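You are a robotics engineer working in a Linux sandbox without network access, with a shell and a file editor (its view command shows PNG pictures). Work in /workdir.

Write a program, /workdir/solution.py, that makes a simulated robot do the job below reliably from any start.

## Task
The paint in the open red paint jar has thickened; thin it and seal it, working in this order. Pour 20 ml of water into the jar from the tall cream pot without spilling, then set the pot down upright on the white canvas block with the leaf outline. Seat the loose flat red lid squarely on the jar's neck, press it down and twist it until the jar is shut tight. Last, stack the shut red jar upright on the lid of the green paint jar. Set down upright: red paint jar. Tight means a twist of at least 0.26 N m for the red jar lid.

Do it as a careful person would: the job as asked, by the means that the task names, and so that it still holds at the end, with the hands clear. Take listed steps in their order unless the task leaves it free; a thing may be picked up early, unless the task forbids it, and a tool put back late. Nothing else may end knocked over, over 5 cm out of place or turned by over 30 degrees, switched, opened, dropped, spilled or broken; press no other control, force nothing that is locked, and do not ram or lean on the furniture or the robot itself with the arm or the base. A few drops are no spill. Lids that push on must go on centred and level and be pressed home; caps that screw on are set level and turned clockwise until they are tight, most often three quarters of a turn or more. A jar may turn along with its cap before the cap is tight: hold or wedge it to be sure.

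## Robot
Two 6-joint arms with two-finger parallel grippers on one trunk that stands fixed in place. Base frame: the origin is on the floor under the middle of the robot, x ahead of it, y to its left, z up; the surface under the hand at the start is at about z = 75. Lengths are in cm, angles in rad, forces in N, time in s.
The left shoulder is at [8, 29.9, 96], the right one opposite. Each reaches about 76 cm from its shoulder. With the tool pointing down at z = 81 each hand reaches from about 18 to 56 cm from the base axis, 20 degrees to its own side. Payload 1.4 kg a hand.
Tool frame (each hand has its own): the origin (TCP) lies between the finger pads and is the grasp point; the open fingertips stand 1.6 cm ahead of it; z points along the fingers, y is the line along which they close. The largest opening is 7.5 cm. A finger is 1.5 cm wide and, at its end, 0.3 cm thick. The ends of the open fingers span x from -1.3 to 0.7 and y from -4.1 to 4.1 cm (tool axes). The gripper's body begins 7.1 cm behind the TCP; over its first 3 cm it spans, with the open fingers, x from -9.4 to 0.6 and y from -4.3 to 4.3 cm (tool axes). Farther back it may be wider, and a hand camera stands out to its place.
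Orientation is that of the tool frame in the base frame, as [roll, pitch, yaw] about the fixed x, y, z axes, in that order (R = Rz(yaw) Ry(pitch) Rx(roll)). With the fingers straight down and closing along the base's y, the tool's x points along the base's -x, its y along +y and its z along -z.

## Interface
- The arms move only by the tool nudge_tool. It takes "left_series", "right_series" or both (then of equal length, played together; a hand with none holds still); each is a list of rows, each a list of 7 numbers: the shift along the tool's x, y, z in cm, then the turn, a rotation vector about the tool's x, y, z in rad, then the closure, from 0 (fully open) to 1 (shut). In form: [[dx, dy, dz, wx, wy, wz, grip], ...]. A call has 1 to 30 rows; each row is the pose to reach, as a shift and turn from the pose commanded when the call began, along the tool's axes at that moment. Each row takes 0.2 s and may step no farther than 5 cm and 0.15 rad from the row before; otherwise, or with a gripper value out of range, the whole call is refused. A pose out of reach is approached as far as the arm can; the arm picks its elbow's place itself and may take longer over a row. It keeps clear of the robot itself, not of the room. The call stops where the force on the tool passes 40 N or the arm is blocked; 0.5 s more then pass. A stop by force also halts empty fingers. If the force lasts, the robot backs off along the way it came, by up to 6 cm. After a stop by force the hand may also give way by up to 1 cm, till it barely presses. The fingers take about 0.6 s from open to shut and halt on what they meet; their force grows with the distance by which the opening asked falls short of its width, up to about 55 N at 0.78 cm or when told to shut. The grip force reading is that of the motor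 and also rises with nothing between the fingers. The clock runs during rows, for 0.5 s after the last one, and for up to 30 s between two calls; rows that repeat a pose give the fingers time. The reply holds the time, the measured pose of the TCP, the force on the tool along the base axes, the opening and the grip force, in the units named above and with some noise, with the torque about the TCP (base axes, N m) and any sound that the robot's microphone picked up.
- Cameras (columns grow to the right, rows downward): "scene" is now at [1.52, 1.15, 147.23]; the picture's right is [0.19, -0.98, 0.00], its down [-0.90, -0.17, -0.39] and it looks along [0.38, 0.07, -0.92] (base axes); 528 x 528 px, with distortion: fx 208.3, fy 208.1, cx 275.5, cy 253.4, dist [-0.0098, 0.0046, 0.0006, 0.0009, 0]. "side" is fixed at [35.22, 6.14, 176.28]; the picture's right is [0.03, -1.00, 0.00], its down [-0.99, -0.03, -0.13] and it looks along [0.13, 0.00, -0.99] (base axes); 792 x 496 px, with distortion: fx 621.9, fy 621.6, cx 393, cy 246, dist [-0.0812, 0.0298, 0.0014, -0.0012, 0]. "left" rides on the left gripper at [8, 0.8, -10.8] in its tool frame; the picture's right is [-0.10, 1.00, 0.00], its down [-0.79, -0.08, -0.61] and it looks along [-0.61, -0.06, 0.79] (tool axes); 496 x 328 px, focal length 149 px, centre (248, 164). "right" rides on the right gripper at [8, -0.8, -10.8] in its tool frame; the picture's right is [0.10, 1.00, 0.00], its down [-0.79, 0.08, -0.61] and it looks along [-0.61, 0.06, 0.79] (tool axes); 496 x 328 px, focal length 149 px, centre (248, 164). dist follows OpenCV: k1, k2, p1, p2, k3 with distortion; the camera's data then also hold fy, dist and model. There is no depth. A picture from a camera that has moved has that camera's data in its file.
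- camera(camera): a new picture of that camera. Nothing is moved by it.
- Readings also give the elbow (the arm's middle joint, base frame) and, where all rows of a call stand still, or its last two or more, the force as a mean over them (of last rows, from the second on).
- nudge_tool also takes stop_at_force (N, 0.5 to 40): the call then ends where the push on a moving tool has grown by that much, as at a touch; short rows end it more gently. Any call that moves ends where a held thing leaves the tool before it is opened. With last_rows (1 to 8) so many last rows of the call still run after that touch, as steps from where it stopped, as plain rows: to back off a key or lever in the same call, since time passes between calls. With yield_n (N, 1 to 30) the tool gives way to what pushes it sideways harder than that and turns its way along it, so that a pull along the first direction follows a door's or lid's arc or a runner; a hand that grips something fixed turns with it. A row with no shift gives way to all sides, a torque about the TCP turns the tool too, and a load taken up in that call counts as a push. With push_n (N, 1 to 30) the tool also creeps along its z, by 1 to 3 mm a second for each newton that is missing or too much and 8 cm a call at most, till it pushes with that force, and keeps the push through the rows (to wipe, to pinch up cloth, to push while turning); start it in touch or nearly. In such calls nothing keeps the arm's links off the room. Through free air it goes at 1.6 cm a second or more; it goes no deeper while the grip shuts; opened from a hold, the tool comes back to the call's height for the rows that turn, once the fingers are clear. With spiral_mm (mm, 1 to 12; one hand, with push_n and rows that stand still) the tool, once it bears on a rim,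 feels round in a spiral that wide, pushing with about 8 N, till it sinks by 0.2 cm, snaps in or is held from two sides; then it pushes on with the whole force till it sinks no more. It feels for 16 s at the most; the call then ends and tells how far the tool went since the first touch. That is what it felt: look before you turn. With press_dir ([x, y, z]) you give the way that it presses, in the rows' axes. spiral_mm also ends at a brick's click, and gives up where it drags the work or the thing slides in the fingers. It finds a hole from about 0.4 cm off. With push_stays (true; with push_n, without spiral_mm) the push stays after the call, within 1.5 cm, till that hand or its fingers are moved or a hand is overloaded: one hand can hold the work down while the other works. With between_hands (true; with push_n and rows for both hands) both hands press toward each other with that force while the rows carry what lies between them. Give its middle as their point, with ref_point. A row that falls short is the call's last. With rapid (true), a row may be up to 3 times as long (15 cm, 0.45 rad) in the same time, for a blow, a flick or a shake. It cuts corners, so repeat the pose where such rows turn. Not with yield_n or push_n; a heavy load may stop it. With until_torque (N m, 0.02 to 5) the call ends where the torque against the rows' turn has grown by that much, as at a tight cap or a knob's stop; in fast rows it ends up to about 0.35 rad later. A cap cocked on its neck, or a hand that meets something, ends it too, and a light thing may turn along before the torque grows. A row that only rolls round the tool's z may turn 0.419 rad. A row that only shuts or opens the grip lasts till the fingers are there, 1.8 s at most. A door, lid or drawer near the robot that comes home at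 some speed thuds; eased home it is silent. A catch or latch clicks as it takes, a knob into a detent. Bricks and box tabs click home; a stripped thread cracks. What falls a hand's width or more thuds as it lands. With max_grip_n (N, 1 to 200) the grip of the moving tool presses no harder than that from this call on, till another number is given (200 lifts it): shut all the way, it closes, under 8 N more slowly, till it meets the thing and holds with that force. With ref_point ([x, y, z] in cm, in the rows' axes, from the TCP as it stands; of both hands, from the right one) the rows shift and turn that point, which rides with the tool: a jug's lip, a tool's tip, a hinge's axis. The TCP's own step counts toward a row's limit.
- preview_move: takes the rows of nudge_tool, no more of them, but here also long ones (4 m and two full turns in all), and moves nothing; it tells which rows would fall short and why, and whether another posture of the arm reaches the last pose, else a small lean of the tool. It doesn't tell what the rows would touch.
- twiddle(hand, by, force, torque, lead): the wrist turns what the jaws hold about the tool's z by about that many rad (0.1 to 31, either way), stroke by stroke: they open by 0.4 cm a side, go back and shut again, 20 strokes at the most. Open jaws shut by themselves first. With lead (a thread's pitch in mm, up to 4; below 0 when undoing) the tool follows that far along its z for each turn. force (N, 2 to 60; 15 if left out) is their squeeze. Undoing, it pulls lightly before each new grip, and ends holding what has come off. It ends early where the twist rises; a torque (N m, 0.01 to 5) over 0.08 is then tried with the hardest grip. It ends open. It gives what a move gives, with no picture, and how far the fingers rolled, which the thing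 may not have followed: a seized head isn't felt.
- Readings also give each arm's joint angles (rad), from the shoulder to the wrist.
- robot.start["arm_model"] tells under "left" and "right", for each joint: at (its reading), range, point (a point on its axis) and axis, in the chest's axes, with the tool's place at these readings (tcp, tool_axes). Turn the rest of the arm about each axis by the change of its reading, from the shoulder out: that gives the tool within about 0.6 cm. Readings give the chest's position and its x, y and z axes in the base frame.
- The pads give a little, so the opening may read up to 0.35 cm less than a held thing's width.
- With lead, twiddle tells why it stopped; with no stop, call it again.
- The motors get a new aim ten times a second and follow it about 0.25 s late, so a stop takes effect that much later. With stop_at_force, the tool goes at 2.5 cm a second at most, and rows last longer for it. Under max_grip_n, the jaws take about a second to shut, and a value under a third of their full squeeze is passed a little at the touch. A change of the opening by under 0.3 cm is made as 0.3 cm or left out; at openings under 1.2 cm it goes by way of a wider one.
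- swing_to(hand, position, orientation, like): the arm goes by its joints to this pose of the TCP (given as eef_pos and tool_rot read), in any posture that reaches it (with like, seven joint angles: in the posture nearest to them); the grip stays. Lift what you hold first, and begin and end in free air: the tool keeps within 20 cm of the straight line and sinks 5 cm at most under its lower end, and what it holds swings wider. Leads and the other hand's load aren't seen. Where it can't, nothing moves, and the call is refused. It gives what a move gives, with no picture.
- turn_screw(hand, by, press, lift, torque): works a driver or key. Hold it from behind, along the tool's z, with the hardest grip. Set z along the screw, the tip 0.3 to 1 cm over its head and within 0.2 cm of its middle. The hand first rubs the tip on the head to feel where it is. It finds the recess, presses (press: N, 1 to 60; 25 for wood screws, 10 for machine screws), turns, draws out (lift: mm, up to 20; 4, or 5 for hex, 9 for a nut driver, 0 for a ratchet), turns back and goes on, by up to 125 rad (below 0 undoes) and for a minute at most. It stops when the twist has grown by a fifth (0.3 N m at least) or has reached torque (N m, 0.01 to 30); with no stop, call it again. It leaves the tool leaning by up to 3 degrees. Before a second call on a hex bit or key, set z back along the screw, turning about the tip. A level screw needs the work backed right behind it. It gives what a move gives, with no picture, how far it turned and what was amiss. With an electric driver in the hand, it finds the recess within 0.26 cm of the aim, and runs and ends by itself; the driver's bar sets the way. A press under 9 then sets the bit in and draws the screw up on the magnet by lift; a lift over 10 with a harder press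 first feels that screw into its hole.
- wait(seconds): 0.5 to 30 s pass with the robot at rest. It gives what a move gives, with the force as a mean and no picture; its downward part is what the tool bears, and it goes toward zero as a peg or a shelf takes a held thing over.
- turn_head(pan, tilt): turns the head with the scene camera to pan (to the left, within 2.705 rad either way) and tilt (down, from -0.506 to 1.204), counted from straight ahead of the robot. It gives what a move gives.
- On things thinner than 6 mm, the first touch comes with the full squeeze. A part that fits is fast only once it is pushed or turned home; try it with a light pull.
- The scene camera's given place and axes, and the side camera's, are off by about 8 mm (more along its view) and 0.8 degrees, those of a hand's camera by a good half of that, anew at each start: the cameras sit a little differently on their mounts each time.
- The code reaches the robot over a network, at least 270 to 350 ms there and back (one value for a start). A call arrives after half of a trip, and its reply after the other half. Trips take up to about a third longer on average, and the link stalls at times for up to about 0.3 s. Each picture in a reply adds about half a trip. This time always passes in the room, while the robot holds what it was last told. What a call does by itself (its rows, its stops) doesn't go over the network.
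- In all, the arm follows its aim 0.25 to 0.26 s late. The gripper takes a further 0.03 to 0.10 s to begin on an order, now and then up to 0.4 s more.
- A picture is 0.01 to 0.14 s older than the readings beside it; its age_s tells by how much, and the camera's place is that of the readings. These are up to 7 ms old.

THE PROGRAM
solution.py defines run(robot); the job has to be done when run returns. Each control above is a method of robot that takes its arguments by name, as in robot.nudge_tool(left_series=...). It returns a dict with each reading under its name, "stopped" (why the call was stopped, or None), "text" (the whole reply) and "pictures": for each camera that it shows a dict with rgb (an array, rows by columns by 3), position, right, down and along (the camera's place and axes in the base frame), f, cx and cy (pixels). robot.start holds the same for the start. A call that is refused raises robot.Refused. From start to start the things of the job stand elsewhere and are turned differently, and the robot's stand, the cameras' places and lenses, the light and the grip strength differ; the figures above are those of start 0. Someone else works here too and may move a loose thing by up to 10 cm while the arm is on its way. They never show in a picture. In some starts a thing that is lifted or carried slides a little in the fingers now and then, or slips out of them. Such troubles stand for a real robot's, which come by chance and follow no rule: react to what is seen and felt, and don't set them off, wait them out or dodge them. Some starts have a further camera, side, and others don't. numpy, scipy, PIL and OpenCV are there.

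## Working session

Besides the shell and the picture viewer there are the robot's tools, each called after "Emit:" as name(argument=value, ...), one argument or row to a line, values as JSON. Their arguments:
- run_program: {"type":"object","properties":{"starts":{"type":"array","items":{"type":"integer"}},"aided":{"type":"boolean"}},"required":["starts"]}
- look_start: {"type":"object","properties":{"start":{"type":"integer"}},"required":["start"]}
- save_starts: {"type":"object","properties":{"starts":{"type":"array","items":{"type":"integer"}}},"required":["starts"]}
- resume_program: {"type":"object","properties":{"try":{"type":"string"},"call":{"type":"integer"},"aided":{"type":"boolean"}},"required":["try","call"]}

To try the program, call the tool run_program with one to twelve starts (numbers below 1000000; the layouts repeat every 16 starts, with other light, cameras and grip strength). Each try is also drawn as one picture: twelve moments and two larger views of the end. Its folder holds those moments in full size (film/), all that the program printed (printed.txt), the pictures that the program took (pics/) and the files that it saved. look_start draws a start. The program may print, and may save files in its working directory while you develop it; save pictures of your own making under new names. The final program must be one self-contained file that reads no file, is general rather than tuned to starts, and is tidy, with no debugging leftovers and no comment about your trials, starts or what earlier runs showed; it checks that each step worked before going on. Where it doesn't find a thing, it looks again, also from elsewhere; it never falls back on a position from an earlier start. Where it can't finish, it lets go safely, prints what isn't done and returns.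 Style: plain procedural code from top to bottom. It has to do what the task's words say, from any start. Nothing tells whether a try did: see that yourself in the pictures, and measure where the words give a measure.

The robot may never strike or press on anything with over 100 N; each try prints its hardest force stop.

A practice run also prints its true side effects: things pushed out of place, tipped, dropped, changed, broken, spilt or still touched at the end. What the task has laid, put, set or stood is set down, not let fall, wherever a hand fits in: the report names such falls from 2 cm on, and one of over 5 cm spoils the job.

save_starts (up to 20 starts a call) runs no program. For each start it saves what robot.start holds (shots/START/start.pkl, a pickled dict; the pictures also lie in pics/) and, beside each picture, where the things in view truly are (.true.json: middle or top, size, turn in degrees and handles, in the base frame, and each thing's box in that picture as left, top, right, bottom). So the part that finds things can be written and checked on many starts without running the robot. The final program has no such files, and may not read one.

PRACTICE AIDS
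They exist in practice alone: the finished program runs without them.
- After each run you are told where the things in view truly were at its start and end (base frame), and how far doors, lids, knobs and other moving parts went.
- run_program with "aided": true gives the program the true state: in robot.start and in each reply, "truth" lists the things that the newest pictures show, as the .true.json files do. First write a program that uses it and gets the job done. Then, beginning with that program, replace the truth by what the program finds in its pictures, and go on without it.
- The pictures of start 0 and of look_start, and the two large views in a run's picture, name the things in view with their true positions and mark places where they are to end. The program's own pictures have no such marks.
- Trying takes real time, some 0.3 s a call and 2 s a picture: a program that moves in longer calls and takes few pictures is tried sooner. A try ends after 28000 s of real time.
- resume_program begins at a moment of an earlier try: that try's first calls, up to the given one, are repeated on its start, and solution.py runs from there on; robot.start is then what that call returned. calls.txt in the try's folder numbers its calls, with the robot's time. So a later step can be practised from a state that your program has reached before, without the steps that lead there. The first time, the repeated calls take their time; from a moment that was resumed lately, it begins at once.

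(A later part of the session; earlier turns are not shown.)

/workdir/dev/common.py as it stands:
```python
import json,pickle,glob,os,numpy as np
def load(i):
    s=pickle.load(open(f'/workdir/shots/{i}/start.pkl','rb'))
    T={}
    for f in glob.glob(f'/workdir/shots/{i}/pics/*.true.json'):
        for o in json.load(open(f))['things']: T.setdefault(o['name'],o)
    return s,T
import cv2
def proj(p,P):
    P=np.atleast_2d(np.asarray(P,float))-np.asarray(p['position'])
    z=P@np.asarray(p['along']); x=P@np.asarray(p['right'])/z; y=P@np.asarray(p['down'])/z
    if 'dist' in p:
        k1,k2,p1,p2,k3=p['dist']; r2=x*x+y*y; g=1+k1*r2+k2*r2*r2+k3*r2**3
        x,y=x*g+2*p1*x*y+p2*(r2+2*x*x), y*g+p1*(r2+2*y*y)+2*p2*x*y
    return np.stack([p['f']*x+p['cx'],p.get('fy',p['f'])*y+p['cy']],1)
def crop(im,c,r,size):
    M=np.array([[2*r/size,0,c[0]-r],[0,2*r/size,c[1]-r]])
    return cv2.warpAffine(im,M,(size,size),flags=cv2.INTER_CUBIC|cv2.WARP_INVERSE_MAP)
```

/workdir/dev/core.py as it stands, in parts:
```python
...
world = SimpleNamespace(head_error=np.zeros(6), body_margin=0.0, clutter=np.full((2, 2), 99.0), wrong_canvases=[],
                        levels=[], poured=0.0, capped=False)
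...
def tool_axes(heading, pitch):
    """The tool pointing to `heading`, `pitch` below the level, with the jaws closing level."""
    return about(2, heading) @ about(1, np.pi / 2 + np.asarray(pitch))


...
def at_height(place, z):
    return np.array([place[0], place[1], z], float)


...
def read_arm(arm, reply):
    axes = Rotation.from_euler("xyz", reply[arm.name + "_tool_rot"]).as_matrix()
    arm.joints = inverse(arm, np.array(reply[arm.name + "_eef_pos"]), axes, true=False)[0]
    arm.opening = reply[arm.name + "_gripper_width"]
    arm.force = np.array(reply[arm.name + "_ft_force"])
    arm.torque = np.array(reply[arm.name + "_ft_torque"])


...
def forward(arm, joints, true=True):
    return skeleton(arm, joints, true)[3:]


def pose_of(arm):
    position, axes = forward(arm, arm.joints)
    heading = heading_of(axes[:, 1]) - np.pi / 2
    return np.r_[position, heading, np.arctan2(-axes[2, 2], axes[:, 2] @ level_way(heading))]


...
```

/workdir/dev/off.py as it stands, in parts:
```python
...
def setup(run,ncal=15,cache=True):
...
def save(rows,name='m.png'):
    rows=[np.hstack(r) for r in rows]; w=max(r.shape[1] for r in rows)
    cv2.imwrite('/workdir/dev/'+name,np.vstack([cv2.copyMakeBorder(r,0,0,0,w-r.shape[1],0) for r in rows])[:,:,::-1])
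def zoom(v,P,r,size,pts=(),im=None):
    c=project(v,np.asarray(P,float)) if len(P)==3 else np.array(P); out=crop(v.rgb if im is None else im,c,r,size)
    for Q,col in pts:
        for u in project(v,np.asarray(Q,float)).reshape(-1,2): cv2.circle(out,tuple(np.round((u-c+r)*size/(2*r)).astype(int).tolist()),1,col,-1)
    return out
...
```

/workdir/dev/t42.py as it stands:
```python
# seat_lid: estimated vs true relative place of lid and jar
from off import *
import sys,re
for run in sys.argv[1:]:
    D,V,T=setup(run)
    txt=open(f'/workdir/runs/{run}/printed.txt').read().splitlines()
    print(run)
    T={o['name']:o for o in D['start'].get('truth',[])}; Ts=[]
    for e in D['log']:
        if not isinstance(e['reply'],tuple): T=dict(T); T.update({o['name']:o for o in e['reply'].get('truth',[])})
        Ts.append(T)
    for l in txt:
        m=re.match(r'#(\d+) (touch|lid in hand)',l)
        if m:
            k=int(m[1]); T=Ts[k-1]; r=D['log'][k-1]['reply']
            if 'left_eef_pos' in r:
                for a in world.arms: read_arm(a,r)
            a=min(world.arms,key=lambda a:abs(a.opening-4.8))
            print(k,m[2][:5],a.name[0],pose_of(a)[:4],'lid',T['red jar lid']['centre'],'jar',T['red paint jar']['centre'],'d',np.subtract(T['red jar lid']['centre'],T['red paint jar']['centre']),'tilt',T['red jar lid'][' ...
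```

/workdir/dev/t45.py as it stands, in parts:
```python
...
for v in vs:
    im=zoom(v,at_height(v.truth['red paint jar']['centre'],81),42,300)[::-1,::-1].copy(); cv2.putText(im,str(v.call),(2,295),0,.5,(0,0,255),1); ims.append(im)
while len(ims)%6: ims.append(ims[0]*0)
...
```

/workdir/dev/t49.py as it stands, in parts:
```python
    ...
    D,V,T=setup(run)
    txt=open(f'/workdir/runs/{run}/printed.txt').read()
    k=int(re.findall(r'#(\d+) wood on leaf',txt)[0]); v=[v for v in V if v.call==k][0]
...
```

View /workdir/dev/m.png

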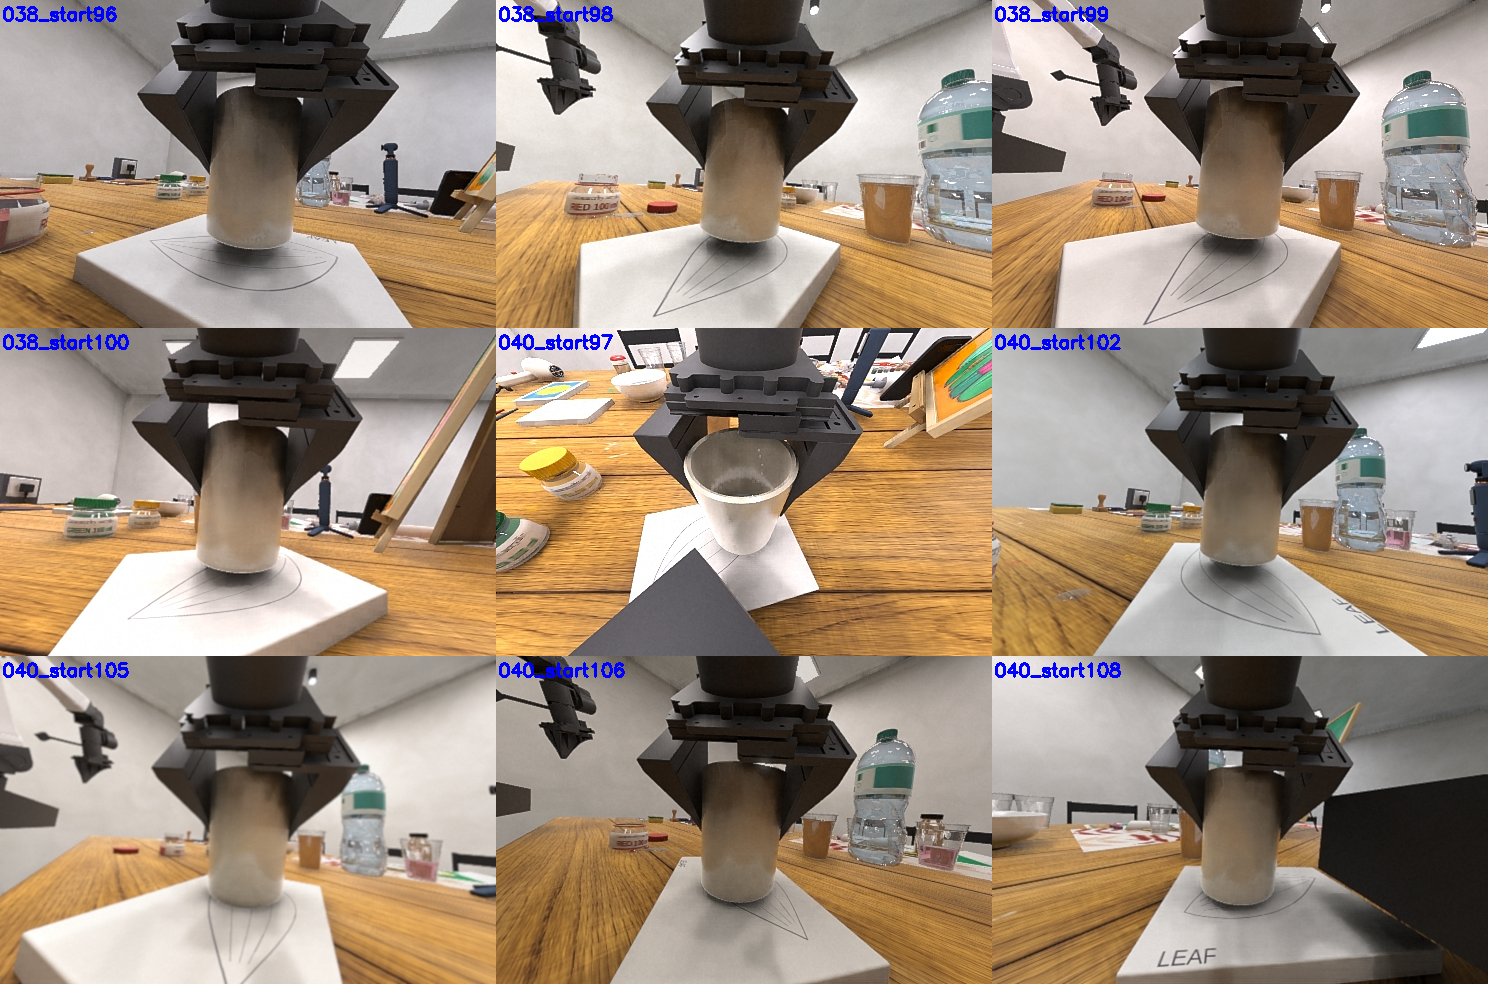

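```bash
cd /workdir/dev; cat > t50.py <<'E'
from off import *
import sys,re
ims=[]
for run in sys.argv[1:]:
    D,V,T=setup(run)
    txt=open(f'/workdir/runs/{run}/printed.txt').read()
    k=int(re.findall(r'#(\d+) pot shift',txt)[0]); v=[v for v in V if v.call==k][0]
    im=zoom(v,at_height(v.truth['red paint jar']['centre'],83),85,400)[::-1,::-1].copy()
    ims.append(im); cv2.putText(ims[-1],run,(2,20),0,.6,(0,0,255),2)
while len(ims)%4: ims.append(ims[0]*0)
save([ims[i:i+4] for i in range(0,len(ims),4)])
E
python3 t50.py 038_start96 038_start98 038_start99 038_start100 038_start101 040_start97 040_start102 040_start104 040_start105 040_start106 040_start108
```

```text
(no output)
```

View /workdir/dev/m.png

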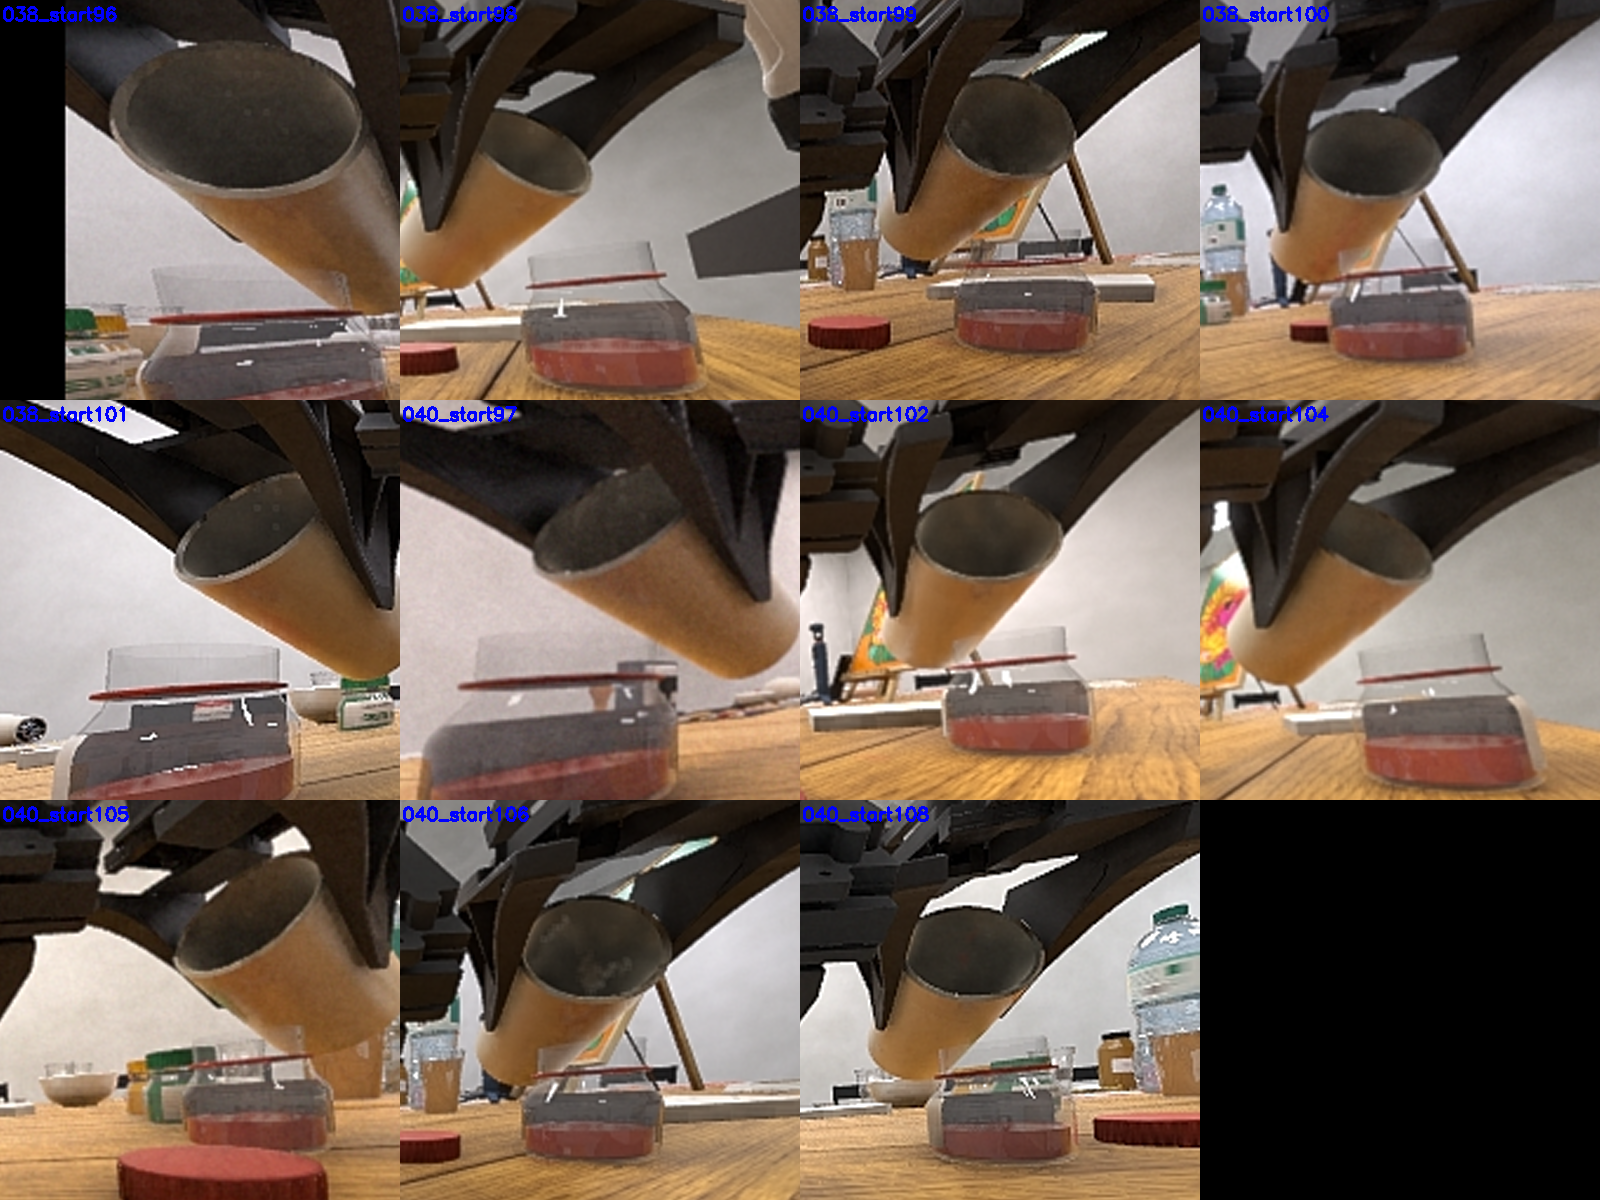

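```bash
cd /workdir/dev; cat > t51.py <<'E'
# in-hand place of whatever is held, from the truth (changes only)
from off import *
import sys
for run in sys.argv[1:]:
    D,V,T=setup(run); print(run); ref={}
    T={}
    for k,e in enumerate(D['log'],1):
        if isinstance(e['reply'],tuple): continue
        T={o['name']:o for o in e['reply'].get('truth',[])}
        if e['name']=='camera': continue
        for a in world.arms:
            read_arm(a,e['reply']); p,R=forward(a,a.joints)
            if e['reply'][a.name+'_gripper_force']<25 or a.opening<3: ref.pop(a.name,0); continue
            n='brush pot' if a.opening>6.5 else 'red paint jar' if a.opening>5.3 else 'red jar lid'
            if n not in T: continue
            c=np.array(T[n]['centre']); pit=pose_of(a)[4]
            if a.name not in ref: ref[a.name]=[(c-p)@R,pit,np.zeros(2),k,e['reply']['time_s']]; continue
            r=ref[a.name]; d=((c-p)@R-r[0])@tool_axes(0,r[1]).T; rot=np.radians(T[n]['tilt'])-abs(pit-r[1])
            now=np.array([d[2],rot*8])
            if abs(now-r[2]).max()>.4: print('  ',k,a.name,n,'t+%.0f'%(e['reply']['time_s']-r[4]),'slid',d,'rot %.2f'%rot,'pitch %.2f'%pit,'z %.1f'%p[2]); r[2]=now
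E
python3 t51.py 038_start96 038_start97 038_start98 038_start99 038_start100 038_start101 040_start97 040_start102 040_start104 040_start105 040_start106 040_start108
```

```text
038_start96
   103 right brush pot t+9 slid [ 0.33 -1.99  0.43] rot 0.02 pitch 0.56 z 82.2
   109 right brush pot t+25 slid [-0.14 -1.95  0.89] rot 0.00 pitch 1.71 z 85.0
   127 right brush pot t+59 slid [ 0.52 -1.87  0.4 ] rot 0.02 pitch 0.56 z 82.2
038_start97
   82 right brush pot t+24 slid [-0.11  0.6  -0.95] rot 0.01 pitch 1.84 z 84.7
   92 right brush pot t+39 slid [-0.02  0.56 -0.98] rot -0.05 pitch 2.00 z 84.7
   104 right brush pot t+63 slid [-0.44  0.29 -0.07] rot 0.04 pitch 0.70 z 82.1
038_start98
   106 right brush pot t+25 slid [1.4  0.11 0.54] rot 0.00 pitch 1.70 z 85.3
   125 right brush pot t+60 slid [ 0.86  0.65 -0.02] rot 0.01 pitch 0.55 z 82.1
038_start99
   74 left red paint jar t+9 slid [-0.02 -0.13 -0.14] rot 0.05 pitch 0.80 z 78.4
   103 right brush pot t+23 slid [-0.97  0.48 -0.92] rot 0.00 pitch 1.69 z 85.0
   128 right brush pot t+66 slid [-1.65 -0.01  0.08] rot 0.02 pitch 0.55 z 82.2
038_start100
   137 right brush pot t+23 slid [ 0.98 -0.67  0.8 ] rot 0.00 pitch 1.70 z 85.0
   162 right brush pot t+67 slid [ 0.89  0.09 -0.16] rot -0.00 pitch 0.56 z 82.2
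038_start101
   104 right brush pot t+31 slid [-0.22  0.17 -0.41] rot -0.00 pitch 1.73 z 84.6
   127 right brush pot t+72 slid [-0.4  -0.14  0.1 ] rot 0.01 pitch 0.54 z 82.4
   284 right red paint jar t+17 slid [0.46 0.47 0.46] rot -0.00 pitch 0.64 z 84.0
040_start97
   80 right brush pot t+22 slid [ 0.01  0.55 -0.88] rot 0.01 pitch 1.84 z 84.9
   99 right brush pot t+49 slid [ 0.28  0.54 -0.9 ] rot -0.04 pitch 2.07 z 84.6
   105 right brush pot t+62 slid [-0.37  0.26 -0.04] rot 0.03 pitch 0.70 z 82.1
040_start102
040_start104
040_start105
   102 right red paint jar t+2 slid [-0.09 -0.1  -1.1 ] rot -0.00 pitch 1.30 z 79.6
   136 right brush pot t+18 slid [-1.16 -1.24  1.27] rot -0.07 pitch 1.68 z 85.2
   158 right brush pot t+55 slid [ 0.2  -0.69 -0.08] rot 0.06 pitch 0.55 z 81.4
   161 right brush pot t+66 slid [ 1.24  0.3  -0.46] rot 0.13 pitch 0.53 z 83.0
   167 right brush pot t+72 slid [ 1.03  0.32 -0.32] rot 0.01 pitch 0.53 z 82.5
   329 right red paint jar t+16 slid [0.45 0.55 0.46] rot -0.01 pitch 0.81 z 84.1
040_start106
   97 right brush pot t+2 slid [-0.37  0.11 -1.79] rot 0.01 pitch 0.69 z 82.4
   155 right brush pot t+22 slid [ 0.58 -0.12  0.45] rot -0.01 pitch 1.90 z 84.4
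   178 right brush pot t+61 slid [ 0.41 -0.04  0.04] rot 0.01 pitch 0.73 z 81.4
   181 right brush pot t+72 slid [-0.16  0.02 -0.02] rot 0.08 pitch 0.70 z 83.5
   188 right brush pot t+80 slid [-0.3  -0.19  0.02] rot 0.01 pitch 0.68 z 82.1
040_start108
   102 right brush pot t+22 slid [-0.01 -0.66  0.53] rot 0.00 pitch 1.85 z 84.9
   125 right brush pot t+63 slid [ 0.59 -0.5  -0.16] rot 0.01 pitch 0.70 z 81.7
   137 right brush pot t+98 slid [-1.28 -0.88 -0.27] rot -0.04 pitch 0.66 z 82.3
```

```bash
cd /workdir/dev; python3 t42.py 040_start97 040_start108 040_start106 2>&1 | awk '{print $1,$2,$(NF-4),$(NF-3),$(NF-2),$(NF-1),$NF}' | paste - - - | cut -c1-170
```

```text
awk: cmd. line:1: (FILENAME=- FNR=1) fatal: attempt to access field -3
```

```bash
cd /workdir/dev; python3 t42.py 040_start97 040_start108 040_start106 2>&1 | sed -E 's/^([0-9]+) (touch|lid i).* d (\[.*\]) tilt (.*)/\1 \3 t\4/' | paste - - - - | cut -c1-170
```

```text
040_start97	160 [-4.9  4.4  7.7] t1	167 [-0.6 -0.3  3.7] t0	171 [-0.1  0.3  3.7] t0
177 [-0.2  0.2  3.7] t0	183 [-0.3 -0.1  3.7] t0	187 [0.1 0.2 3.7] t0	192 [-0.4 -0.1  3.7] t0
197 [0.2 0.2 3.7] t0	201 [-0.1  0.4  3.7] t0	207 [-0.2  0.1  3.7] t1	213 [0.1 0.3 3.7] t0
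219 [-0.3  0.4  3.7] t0	224 [-4.5  4.4  7.7] t0	229 [-0.7 -0.3  3.7] t0	233 [-0.1  0.2  3.7] t0
239 [-0.1  0.2  3.7] t1	245 [-0.1  0.2  3.7] t0	249 [0.3 0.4 3.7] t0	255 [-0.1  0.1  3.7] t0
261 [0.2 0.2 3.7] t0	266 [0.1 0.5 3.7] t0	272 [-0.1  0.2  3.7] t0	278 [0.4 0.4 3.7] t0
283 [-0.2  0.3  3.7] t0	288 [-4.4  4.4  7.6] t0	295 [-0.7 -0.4  3.7] t0	301 [-0.1  0.2  3.7] t0
307 [-0.2  0.3  3.7] t0	313 [-0.2  0.   3.7] t0	318 [0.  0.2 3.7] t1	324 [-0.2  0.2  3.7] t0
330 [0. 0. 3.] t0	040_start108	159 [-4.4  4.4  7.4] t1	166 [-0.4 -0.4  3.7] t1
171 [0.1 0.1 3.7] t0	177 [0.2 0.2 3.7] t1	183 [ 0.1 -0.1  3.7] t0	189 [0.3 0.3 3.7] t0
194 [-0.1  0.   3.6] t1	200 [0.1 0.1 3. ] t1	040_start106	213 [3.6 5.1 8. ] t0
220 [-0.8  0.5  3.7] t0	226 [-0.2  0.1  3.7] t0	232 [-0.4  0.3  3.7] t1	236 [0. 0. 3.] t1
```

```bash
cd /workdir/dev; cat build.sh; wc -l p*.py; cat p1_arm.py p2_cam.py
```

```text
#!/bin/bash
# build.sh [experiment.py]  -> dev build ; build.sh final -> clean build ; build.sh core -> only core.py
cd /workdir/dev; cat p[0-9]_*.py > core.py
if [ "$1" = core ]; then exit; fi
if [ "$1" = final ]; then grep -v '#DEV' core.py > ../solution.py; else cat core.py $1 devwrap.py > ../solution.py; fi
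python3 -m py_compile ../solution.py; rm -rf ../__pycache__
  301 p1_arm.py
  170 p2_cam.py
   85 p3_find.py
  167 p4_plan.py
  181 p5_hand.py
  166 p6_survey.py
   79 p7_pour.py
  105 p8_gauge.py
  157 p8_seal.py
  128 p9_run.py
 1539 total
"""Thin the red paint with 20 ml of water, seal the jar and stack it on the green jar.

Lengths are in cm, angles in rad, volumes in ml.  A pose is [x, y, z, heading, pitch] of the
TCP in the base frame, with the jaws closing level and the pitch counted down from the level.
"""
from itertools import chain
from types import SimpleNamespace

import cv2
import numpy as np
from scipy import ndimage
from scipy.optimize import least_squares
from scipy.spatial.distance import cdist
from scipy.spatial.transform import Rotation

TABLE = 75.0
UP = np.array([0.0, 0.0, 1.0])
JOINTS = [0, 1, 3, 4, 5, 6]                 # the readings hold an unused third joint
FRICTION_LAG = np.array([0.004, 0.013, 0.009, 0.008, 0.0065, 0.005])
STIFFNESS = np.array([8000, 8000, 8000, 1000, 1000, 1000])      # N cm per rad
FULL_OPENING = 7.5
SQUEEZE = 0.75                              # a firm grip, yet no snapping shut that would flick a slipping thing over
HEADINGS = np.arange(-18, 18) * np.pi / 18

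world = SimpleNamespace(head_error=np.zeros(6), body_margin=0.0, clutter=np.full((2, 2), 99.0), wrong_canvases=[],
                        levels=[], poured=0.0, capped=False)


class Trouble(Exception):
    """A step didn't go as it should."""


# ---------------------------------------------------------------- geometry

def turn(vector):
    return Rotation.from_rotvec(vector).as_matrix()


def turn_vector(matrix):
    return Rotation.from_matrix(matrix).as_rotvec()


def about(axis, angle):
    """Rotation matrices about the x, y or z axis (0, 1, 2), for one angle or many."""
    angle = np.asarray(angle, float)
    i, j = (axis + 1) % 3, (axis + 2) % 3
    matrix = np.zeros(angle.shape + (3, 3))
    matrix[..., axis, axis] = 1
    matrix[..., i, i] = matrix[..., j, j] = np.cos(angle)
    matrix[..., j, i] = np.sin(angle)
    matrix[..., i, j] = -np.sin(angle)
    return matrix


def tool_axes(heading, pitch):
    """The tool pointing to `heading`, `pitch` below the level, with the jaws closing level."""
    return about(2, heading) @ about(1, np.pi / 2 + np.asarray(pitch))


def level_way(heading):
    heading = np.asarray(heading, float)
    return np.stack([np.cos(heading), np.sin(heading), 0 * heading], -1)


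def heading_of(vector):
    return np.arctan2(vector[..., 1], vector[..., 0])


def wrapped(angle):
    return (angle + np.pi) % (2 * np.pi) - np.pi


def length(vector):
    return np.linalg.norm(vector, axis=-1)


def at_height(place, z):
    return np.array([place[0], place[1], z], float)


def choices(*options):
    """Every combination of the options, as flat arrays."""
    return [grid.ravel() for grid in np.meshgrid(*options)]


def poses_at(position, heading, pitch):
    """An array of poses from positions, headings and pitches that broadcast together."""
    return np.stack(np.broadcast_arrays(*np.moveaxis(position, -1, 0), heading, pitch), -1)


def moved(poses, up=0.0, back=0.0):
    """Poses raised by `up` and drawn back along the fingers by `back`."""
    position = poses[..., :3] + up * UP - back * tool_axes(poses[..., 3], poses[..., 4])[..., 2]
    return poses_at(position, poses[..., 3], poses[..., 4])


# ---------------------------------------------------------------- the arms

def make_arm(name, start):
    """Link lengths, state and (so far zero) corrections of one arm."""
    model = start["arm_model"][name]
    points, at = np.array(model["point"]), np.array(model["at"])
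    axes, tcp = np.array(model["tool_axes"]).T, np.array(model["tcp"])
    wrist = points[6] + axes[:, 2] * ((points[5] - points[6]) @ axes[:, 2])
    forearm = points[4] - points[3]
    sign = model["axis"][0][2]
    arm = SimpleNamespace(
        name=name, sign=sign, limits=np.array(model["range"])[JOINTS].T,
        base=at_height(points[0], 0) + start["chest position"], shoulder=length((points[1] - points[0])[:2]),
        upper=length(points[3] - points[1]), fore=length(forearm), link=length(wrist - points[4]),
        bend=at[1] + at[3] - np.arctan2(forearm @ level_way(sign * at[0]), forearm[2]),
        tip=axes.T @ (tcp - wrist), offsets=np.zeros(6), sag=0.0, droop=np.zeros(6), weight=0.0, closure=0.0, load=None)
    read_arm(arm, start)
    arm.aim = arm.joints
    picture = start["pictures"][name]
    position, axes = forward(arm, arm.joints, true=False)
    arm.read_mount = arm.mount = (axes.T @ (picture["position"] - position), axes.T @ camera_axes(picture))
    return arm


def read_arm(arm, reply):
    axes = Rotation.from_euler("xyz", reply[arm.name + "_tool_rot"]).as_matrix()
    arm.joints = inverse(arm, np.array(reply[arm.name + "_eef_pos"]), axes, true=False)[0]
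    arm.opening = reply[arm.name + "_gripper_width"]
    arm.force = np.array(reply[arm.name + "_ft_force"])
    arm.torque = np.array(reply[arm.name + "_ft_torque"])


def skeleton(arm, joints, true=True):
    """Elbow, forearm's end, wrist, TCP and tool axes for joint readings (one set or many)."""
    q = np.moveaxis(joints + arm.offsets * true, -1, 0)
    out = level_way(arm.sign * q[0])
    elbow, forearm_end, wrist = [
        size * (np.sin(angle)[..., None] * out + np.cos(angle)[..., None] * UP)
        for size, angle in ((arm.upper, q[1]), (arm.fore, q[1] + q[2] - arm.bend), (arm.link, q[1] + q[2] + q[3]))]
    elbow = elbow + arm.base + arm.shoulder * out + arm.sag * true * UP
    forearm_end = forearm_end + elbow
    wrist = wrist + forearm_end
    axes = (about(2, arm.sign * q[0]) @ about(1, q[1] + q[2] + q[3])
            @ about(0, arm.sign * (q[4] - np.pi / 2)) @ about(2, arm.sign * q[5]))
    return elbow, forearm_end, wrist, wrist + axes @ arm.tip, axes


def forward(arm, joints, true=True):
    return skeleton(arm, joints, true)[3:]


def pose_of(arm):
    position, axes = forward(arm, arm.joints)
    heading = heading_of(axes[:, 1]) - np.pi / 2
    return np.r_[position, heading, np.arctan2(-axes[2, 2], axes[:, 2] @ level_way(heading))]


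def inverse(arm, position, axes, true=True):
    """Joint readings for poses (one or many), and how far (rad) they stay from the joints' ends."""
    wrist = position - axes @ arm.tip - arm.base - arm.sag * true * UP
    yaw = heading_of(wrist)
    local = about(2, -yaw) @ axes
    pitch = np.arctan2(local[..., 0, 2], local[..., 2, 2]) % (2 * np.pi)
    out = length(wrist[..., :2]) - arm.shoulder - arm.link * np.sin(pitch)
    up = wrist[..., 2] - arm.link * np.cos(pitch)
    cosine = (out ** 2 + up ** 2 - arm.upper ** 2 - arm.fore ** 2) / (2 * arm.upper * arm.fore)
    fold = np.arccos(np.clip(cosine, -1, 1))
    lean = np.arctan2(out, up) - np.arctan2(arm.fore * np.sin(fold), arm.upper + arm.fore * np.cos(fold))
    joints = np.stack([arm.sign * yaw, lean, fold + arm.bend, pitch - lean - fold - arm.bend,
                       np.pi / 2 - arm.sign * np.arcsin(np.clip(local[..., 1, 2], -1, 1)),
                       arm.sign * np.arctan2(local[..., 1, 0], local[..., 1, 1])], -1) - arm.offsets * true
    room = np.minimum(joints - arm.limits[0], arm.limits[1] - joints).min(-1)
    return joints, np.minimum(room, np.where(cosine < 1, fold - 0.15, -1))


def joints_for(arm, poses):
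    return inverse(arm, poses[..., :3], tool_axes(poses[..., 3], poses[..., 4]))


# ---------------------------------------------------------------- moving

def note(reply):
    """Take in a reply's readings, and mind a thing that has left a hand."""
    for arm in world.arms:
        read_arm(arm, reply)
    for arm in world.arms:
        if arm.load and arm.opening < arm.load.width - SQUEEZE + 0.2:
            name, arm.load, arm.weight = arm.load.thing.name, None, 0.0
            raise Trouble(f"the {name} slipped from the {arm.name} hand")


def pause(seconds=0.5):
    note(world.robot.wait(seconds=seconds))


def droop(arm, joints):
    """How far the joints must be aimed beyond a posture to bear the weight in the hand."""
    heights = forward(arm, joints + np.r_[np.zeros((1, 6)), 1e-4 * np.eye(6)])[0][:, 2]
    return arm.weight * (heights[1:] - heights[0]) / 1e-4 / STIFFNESS


def steps_between(arm, path):
    """The shift and the turn of the tool between consecutive joint readings."""
    position, axes = forward(arm, path, true=False)
    return length(np.diff(position, axis=0)), length(turn_vector(axes[1:] @ axes[:-1].transpose(0, 2, 1)))


def resampled(path, way, marks):
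    return np.stack([np.interp(marks, way, column) for column in np.transpose(path)], -1)


def aims_for(arm, path, slack):
    """Aims that lead each joint along a path by its friction lag, its droop and, unless `slack`, other strain."""
    strain = arm.aim - arm.joints - arm.droop
    lag = np.clip(strain, -FRICTION_LAG, FRICTION_LAG)
    strain = np.clip(strain - lag, -120 / STIFFNESS, 120 / STIFFNESS)
    aims = [arm.aim]
    for before, joints in zip([arm.joints, *path], path):
        strain = strain - slack * np.clip(strain, -0.01, 0.01)
        lag = np.clip(lag + 4 * (joints - before), -FRICTION_LAG, FRICTION_LAG)
        arm.droop = arm.droop + np.clip(droop(arm, joints) - arm.droop, -0.02, 0.02)
        aims.append(np.clip(joints + lag + strain + arm.droop, *arm.limits))
    shift, swing = steps_between(arm, np.array(aims))
    way = np.r_[0, np.cumsum(1 + np.floor(np.maximum(shift / 4.7, swing / 0.145)))]
    return resampled(aims, way, np.arange(1, way[-1] + 1))


def follow(arm, path, slack=False):
    """Run through joint readings, one a row."""
    aims = aims_for(arm, path, slack)
    for first in range(0, len(aims), 30):
        position, axes = forward(arm, arm.aim, true=False)
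        there, turned = forward(arm, aims[first:first + 30], true=False)
        rows = np.c_[(there - position) @ axes, turn_vector(axes.T @ turned), np.full(len(there), arm.closure)]
        reply = world.robot.nudge_tool(**{arm.name + "_series": rows.tolist()})
        read_arm(arm, reply)
        short = "out of reach" in reply["text"]
        arm.aim = arm.joints + arm.droop * short if reply["stopped"] or short else aims[first:first + 30][-1]
        note(reply)
        if short:
            world.body_margin += 0.7
        if reply["stopped"] or short:
            raise Trouble(f"the {arm.name} arm " + (reply["stopped"] or "fell short"))


def timed(arm, path, speed):
    """Resample a joint path into rows of about `speed` cm a second, easing in and out."""
    shift, swing = steps_between(arm, path)
    way = np.r_[0, np.cumsum(np.maximum(shift, 30 * swing) + 1e-6)]
    count = int(np.ceil(way[-1] / (0.2 * speed)))
    paces = np.ones(1) if count == 1 else np.minimum(np.minimum(np.arange(1, count + 3), np.arange(count + 2, 0, -1)), 3)
    return resampled(path, way, way[-1] * np.cumsum(paces) / paces.sum())


def route(arm, poses):
    """Poses every 2 cm or so through waypoints, swinging about the shoulder in between."""
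    poses = np.array(poses)
    bearing = heading_of(poses[:, :3] - arm.base)
    polar = np.c_[length(poses[:, :2] - arm.base[:2]), bearing, poses[:, 2], wrapped(poses[:, 3] - bearing), poses[:, 4]]
    counts = 2 + (length(np.diff(polar, axis=0) * (1, 40, 1, 15, 15)) / 2).astype(int)
    pieces = [np.linspace(a, b, count)[1:] for a, b, count in zip(polar, polar[1:], counts)]
    reach, bearing, z, heading, pitch = np.concatenate([polar[:1], *pieces]).T
    return np.c_[arm.base[:2] + reach[:, None] * level_way(bearing)[:, :2], z, heading + bearing, pitch]


def glide(arm, *poses, speed=8.0, slack=False):
    """Move through the poses."""
    path, room = joints_for(arm, route(arm, [pose_of(arm), *poses]))
    if room[1:].min() < -0.03:
        raise Trouble(f"the {arm.name} hand can't reach {np.round(poses[-1][:3], 1)}")
    path[0] = arm.joints
    follow(arm, timed(arm, path, speed), slack)


def miss_of(arm, pose):
    """How far the hand is from a pose, counting 0.1 rad as 1 cm."""
    position, axes = forward(arm, arm.joints)
    return max(length(position - pose[:3]), 10 * length(turn_vector(axes @ tool_axes(*pose[3:]).T)))


def settle(arm, pose, within=0.15, tries=4):
    """Creep onto a nearby pose against the joints' friction.  Returns the miss that is left."""
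    for _ in range(tries):
        if within < miss_of(arm, pose) < 2.0:
            glide(arm, pose, speed=5.0)
    return miss_of(arm, pose)


def bear(arm, weight, slack=True):
    """Make the hand, where it is, bear a weight in N; with a negative one it presses down."""
    arm.weight = weight
    follow(arm, [arm.joints] * (3 + int(abs(droop(arm, arm.joints) - arm.droop).max() / 0.02)), slack)


def set_jaws(arm, opening):
    arm.closure = float(np.clip(1 - opening / FULL_OPENING, 0, 1))
    note(world.robot.nudge_tool(**{arm.name + "_series": [[0, 0, 0, 0, 0, 0, arm.closure]]}))


def grip(arm, width):
    """Close the jaws on something of that width.  Returns whether they have it."""
    set_jaws(arm, width - SQUEEZE)
    return 0.2 - SQUEEZE < arm.opening - width < 0.3


# ---------------------------------------------------------------- cameras

def camera_axes(picture):
    return Rotation.from_matrix(np.stack([picture["right"], picture["down"], picture["along"]], 1)).as_matrix()


def make_view(camera, picture):
    """A picture with its lens and its camera's pose, as given and as corrected."""
    view = SimpleNamespace(
        camera=camera, rgb=np.ascontiguousarray(picture["rgb"]), given=(np.array(picture["position"]), camera_axes(picture)),
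        focal=np.array([picture["f"], picture.get("fy", picture["f"])]), middle=np.array([picture["cx"], picture["cy"]]) - 0.5,
        dist=np.array(picture.get("dist", np.zeros(5)), float), arm=getattr(world, camera, None))
    if view.arm:
        axes = view.given[1] @ view.arm.read_mount[1].T
        view.joints = inverse(view.arm, view.given[0] - axes @ view.arm.read_mount[0], axes, true=False)[0]
    place_view(view)
    return view


def place_view(view):
    if view.arm:
        position, axes = forward(view.arm, view.joints)
        view.position, view.axes = position + axes @ view.arm.mount[0], axes @ view.arm.mount[1]
    else:
        view.position = view.given[0] + view.given[1] @ world.head_error[:3]
        view.axes = view.given[1] @ turn(world.head_error[3:])


def look(camera):
    return make_view(camera, world.robot.camera(camera=camera)["pictures"][camera])


def project(view, points):
    """Pixels of points in the base frame; those behind the camera land far outside the picture."""
    local = (points - view.position) @ view.axes
    depth = np.maximum(local[..., 2], 1e-3)
    x, y = np.clip(local[..., 0] / depth, -9, 9), np.clip(local[..., 1] / depth, -9, 9)
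    k1, k2, p1, p2, k3 = view.dist
    r2 = x * x + y * y
    scale = 1 + r2 * (k1 + r2 * (k2 + r2 * k3))
    bent = np.stack([x * scale + 2 * p1 * x * y + p2 * (r2 + 2 * x * x),
                     y * scale + 2 * p2 * x * y + p1 * (r2 + 2 * y * y)], -1)
    return np.where(local[..., 2:] > 0.5, bent * view.focal + view.middle, -1e4)


def sample(image, pixels):
    """Image values at a 2-D array of pixel places; zero outside the picture."""
    return cv2.remap(image, pixels.astype(np.float32), None, cv2.INTER_LINEAR)


def plane_grid(low, high, step, z):
    x, y = np.meshgrid(np.arange(low[0], high[0], step), np.arange(low[1], high[1], step), indexing="ij")
    return np.stack([x, y, np.full_like(x, z)], -1)


def tints(rgb):
    """Logarithms of red over green and of blue over green."""
    logs = np.log(rgb.astype(np.float32) + 8)
    return logs[..., 0] - logs[..., 1], logs[..., 2] - logs[..., 1]


def wood_mask(rgb):
    red, blue = tints(cv2.GaussianBlur(rgb, (0, 0), 1.2))
    return (red > 0.1) & (red < 0.62) & (blue < -0.33) & (blue < 0.1 - 1.1 * red)


# ---------------------------------------------------------------- self-calibration

def table_features(view):
    """Marks in the table's grain: places on the table, rays in the camera's axes, descriptors."""
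    low, step = np.array([15.0, -55.0]), 0.14
    grid = plane_grid(low, (90, 55), step, TABLE)
    pixels = project(view, grid)
    grey = cv2.remap(cv2.cvtColor(view.rgb, cv2.COLOR_RGB2GRAY), pixels.astype(np.float32), None, cv2.INTER_CUBIC)
    usable = cv2.erode(wood_mask(view.rgb).astype(np.uint8), np.ones((5, 5)), borderValue=0)
    usable = sample(usable, pixels) * (view.position[2] - TABLE > 0.35 * length(grid - view.position))
    marks, descriptors = cv2.SIFT_create(2000, contrastThreshold=0.012, edgeThreshold=20).detectAndCompute(grey, usable)
    places = low + step * (np.array([mark.pt[::-1] for mark in marks]).reshape(-1, 2) - 0.25)
    rays = (np.c_[places, np.full(len(places), TABLE)] - view.position) @ view.axes
    return places, rays / rays[:, 2:], descriptors


def match_features(first, second, reach):
    """Rays to the marks that two pictures share, or None."""
    if min(len(first[0]), len(second[0])) < 20:
        return None
    a, b = first[2], second[2]
    unlike = (a * a).sum(1)[:, None] + (b * b).sum(1) - 2 * a @ b.T
    unlike[cdist(first[0], second[0]) > reach] = 1e9
    best = np.argpartition(unlike, 1, axis=1)[:, :2]
    scores = np.take_along_axis(unlike, best, 1)
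    i = np.flatnonzero((scores[:, 0] < 0.68 * scores[:, 1]) & (scores[:, 1] < 1e9))
    j = best[i, 0]
    if len(i) < 15:
        return None
    mapping, agree = cv2.findHomography(first[0][i], second[0][j], cv2.RANSAC, 0.25)
    if mapping is None or agree.sum() < 15:
        return None
    keep = np.flatnonzero(agree)[:80]
    return first[1][i[keep]], second[1][j[keep]]


def transfer_error(first, second, rays, seen):
    """Pixel errors of table marks carried over from one camera pose to another."""
    ways = rays @ first.axes.T
    local = (first.position + ways * ((TABLE - first.position[2]) / ways[:, 2:]) - second.position) @ second.axes
    return (local[:, :2] / local[:, 2:] - seen[:, :2]) * second.focal


def apply_errors(errors, views):
    """Set both arms' joint offsets, sag and camera mounts, the head camera's error, and each picture's play."""
    for arm, part in zip(world.arms, errors[:26].reshape(2, 13)):
        arm.offsets, arm.sag = part[:6], part[6]
        arm.mount = (arm.read_mount[0] + part[7:10], turn(part[10:]) @ arm.read_mount[1])
    world.head_error = errors[26:32]
    for view, play in zip(views, errors[32:].reshape(-1, 6)):
        place_view(view)
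        view.position, view.axes = view.position + play[:3], turn(play[3:]) @ view.axes


def fit_errors(views, pairs, errors):
    """Gauss-Newton fit of the errors that make the shared marks agree.  Returns them and the median miss."""
    spread = np.r_[([0.007, 0.008, 0.01, 0.05, 0.05, 0.06, 0.15, 0.5, 0.2, 0.7] + [0.006] * 3) * 2,
                   0.6, 0.6, 1.0, [0.012] * 3, ([0.07] * 3 + [0.003] * 3) * len(views)]
    for tolerance in (20, 8, 3, 1.2, 0.7, 0.7):
        poses = []
        for nudge in np.r_[np.eye(32, len(errors)) * 1e-5, np.zeros((1, len(errors)))]:
            apply_errors(errors + nudge, views)
            poses.append([(view.position, view.axes) for view in views])
        slopes = np.zeros((len(views), 6, len(errors)))
        for n, view in enumerate(views):
            slopes[n, :, :32] = np.array([np.r_[pose[n][0] - view.position, turn_vector(pose[n][1] @ view.axes.T)]
                                          for pose in poses[:32]]).T / 1e-5
            slopes[n, :, 32 + 6 * n:38 + 6 * n] = np.eye(6)
        normal, pull, misses = np.diag(spread ** -2), errors / spread ** 2, []
        for (i, j), (rays, seen) in pairs.items():
            miss = transfer_error(views[i], views[j], rays, seen)
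            changes = [transfer_error(shifted(views[i], step[:6]), shifted(views[j], step[6:]), rays, seen) - miss
                       for step in np.eye(12) * 1e-5]
            slope = np.stack(changes, -1).reshape(-1, 12) / 1e-5
            weighted = slope.T / np.repeat(1 + (length(miss) / tolerance) ** 2, 2)
            chain = np.r_[slopes[i], slopes[j]]
            normal += chain.T @ (weighted @ slope) @ chain
            pull += chain.T @ (weighted @ miss.ravel())
            misses.append(length(miss))
        errors = errors - np.linalg.solve(normal, pull)
    apply_errors(errors, views)
    return errors, np.median(np.concatenate(misses))


def shifted(view, step):
    return SimpleNamespace(position=view.position + step[:3], axes=turn(step[3:]) @ view.axes, focal=view.focal)


def calibrate(views):
    """Find where the hands and cameras truly are from the table's grain.  Returns whether that worked."""
    errors = np.zeros(32 + 6 * len(views))
    apply_errors(errors, views)
    for reach in (9.0, 2.0):
        features = [table_features(view) for view in views]
        pairs = {(i, j): match_features(features[i], features[j], reach) for i in range(len(views)) for j in range(i)}
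        pairs = {key: pair for key, pair in pairs.items() if pair}
        if not pairs:
            return False
        errors, miss = fit_errors(views, pairs, errors)
    links = [sum(n in key for key in pairs) for n in range(len(views))]
    print(f"calibration: {len(pairs)} pairs of pictures agree within {miss:.2f} px")
    return miss < 1 and all(sum(view.arm is arm and count > 1 for view, count in zip(views, links)) >= 5 for arm in world.arms)
```

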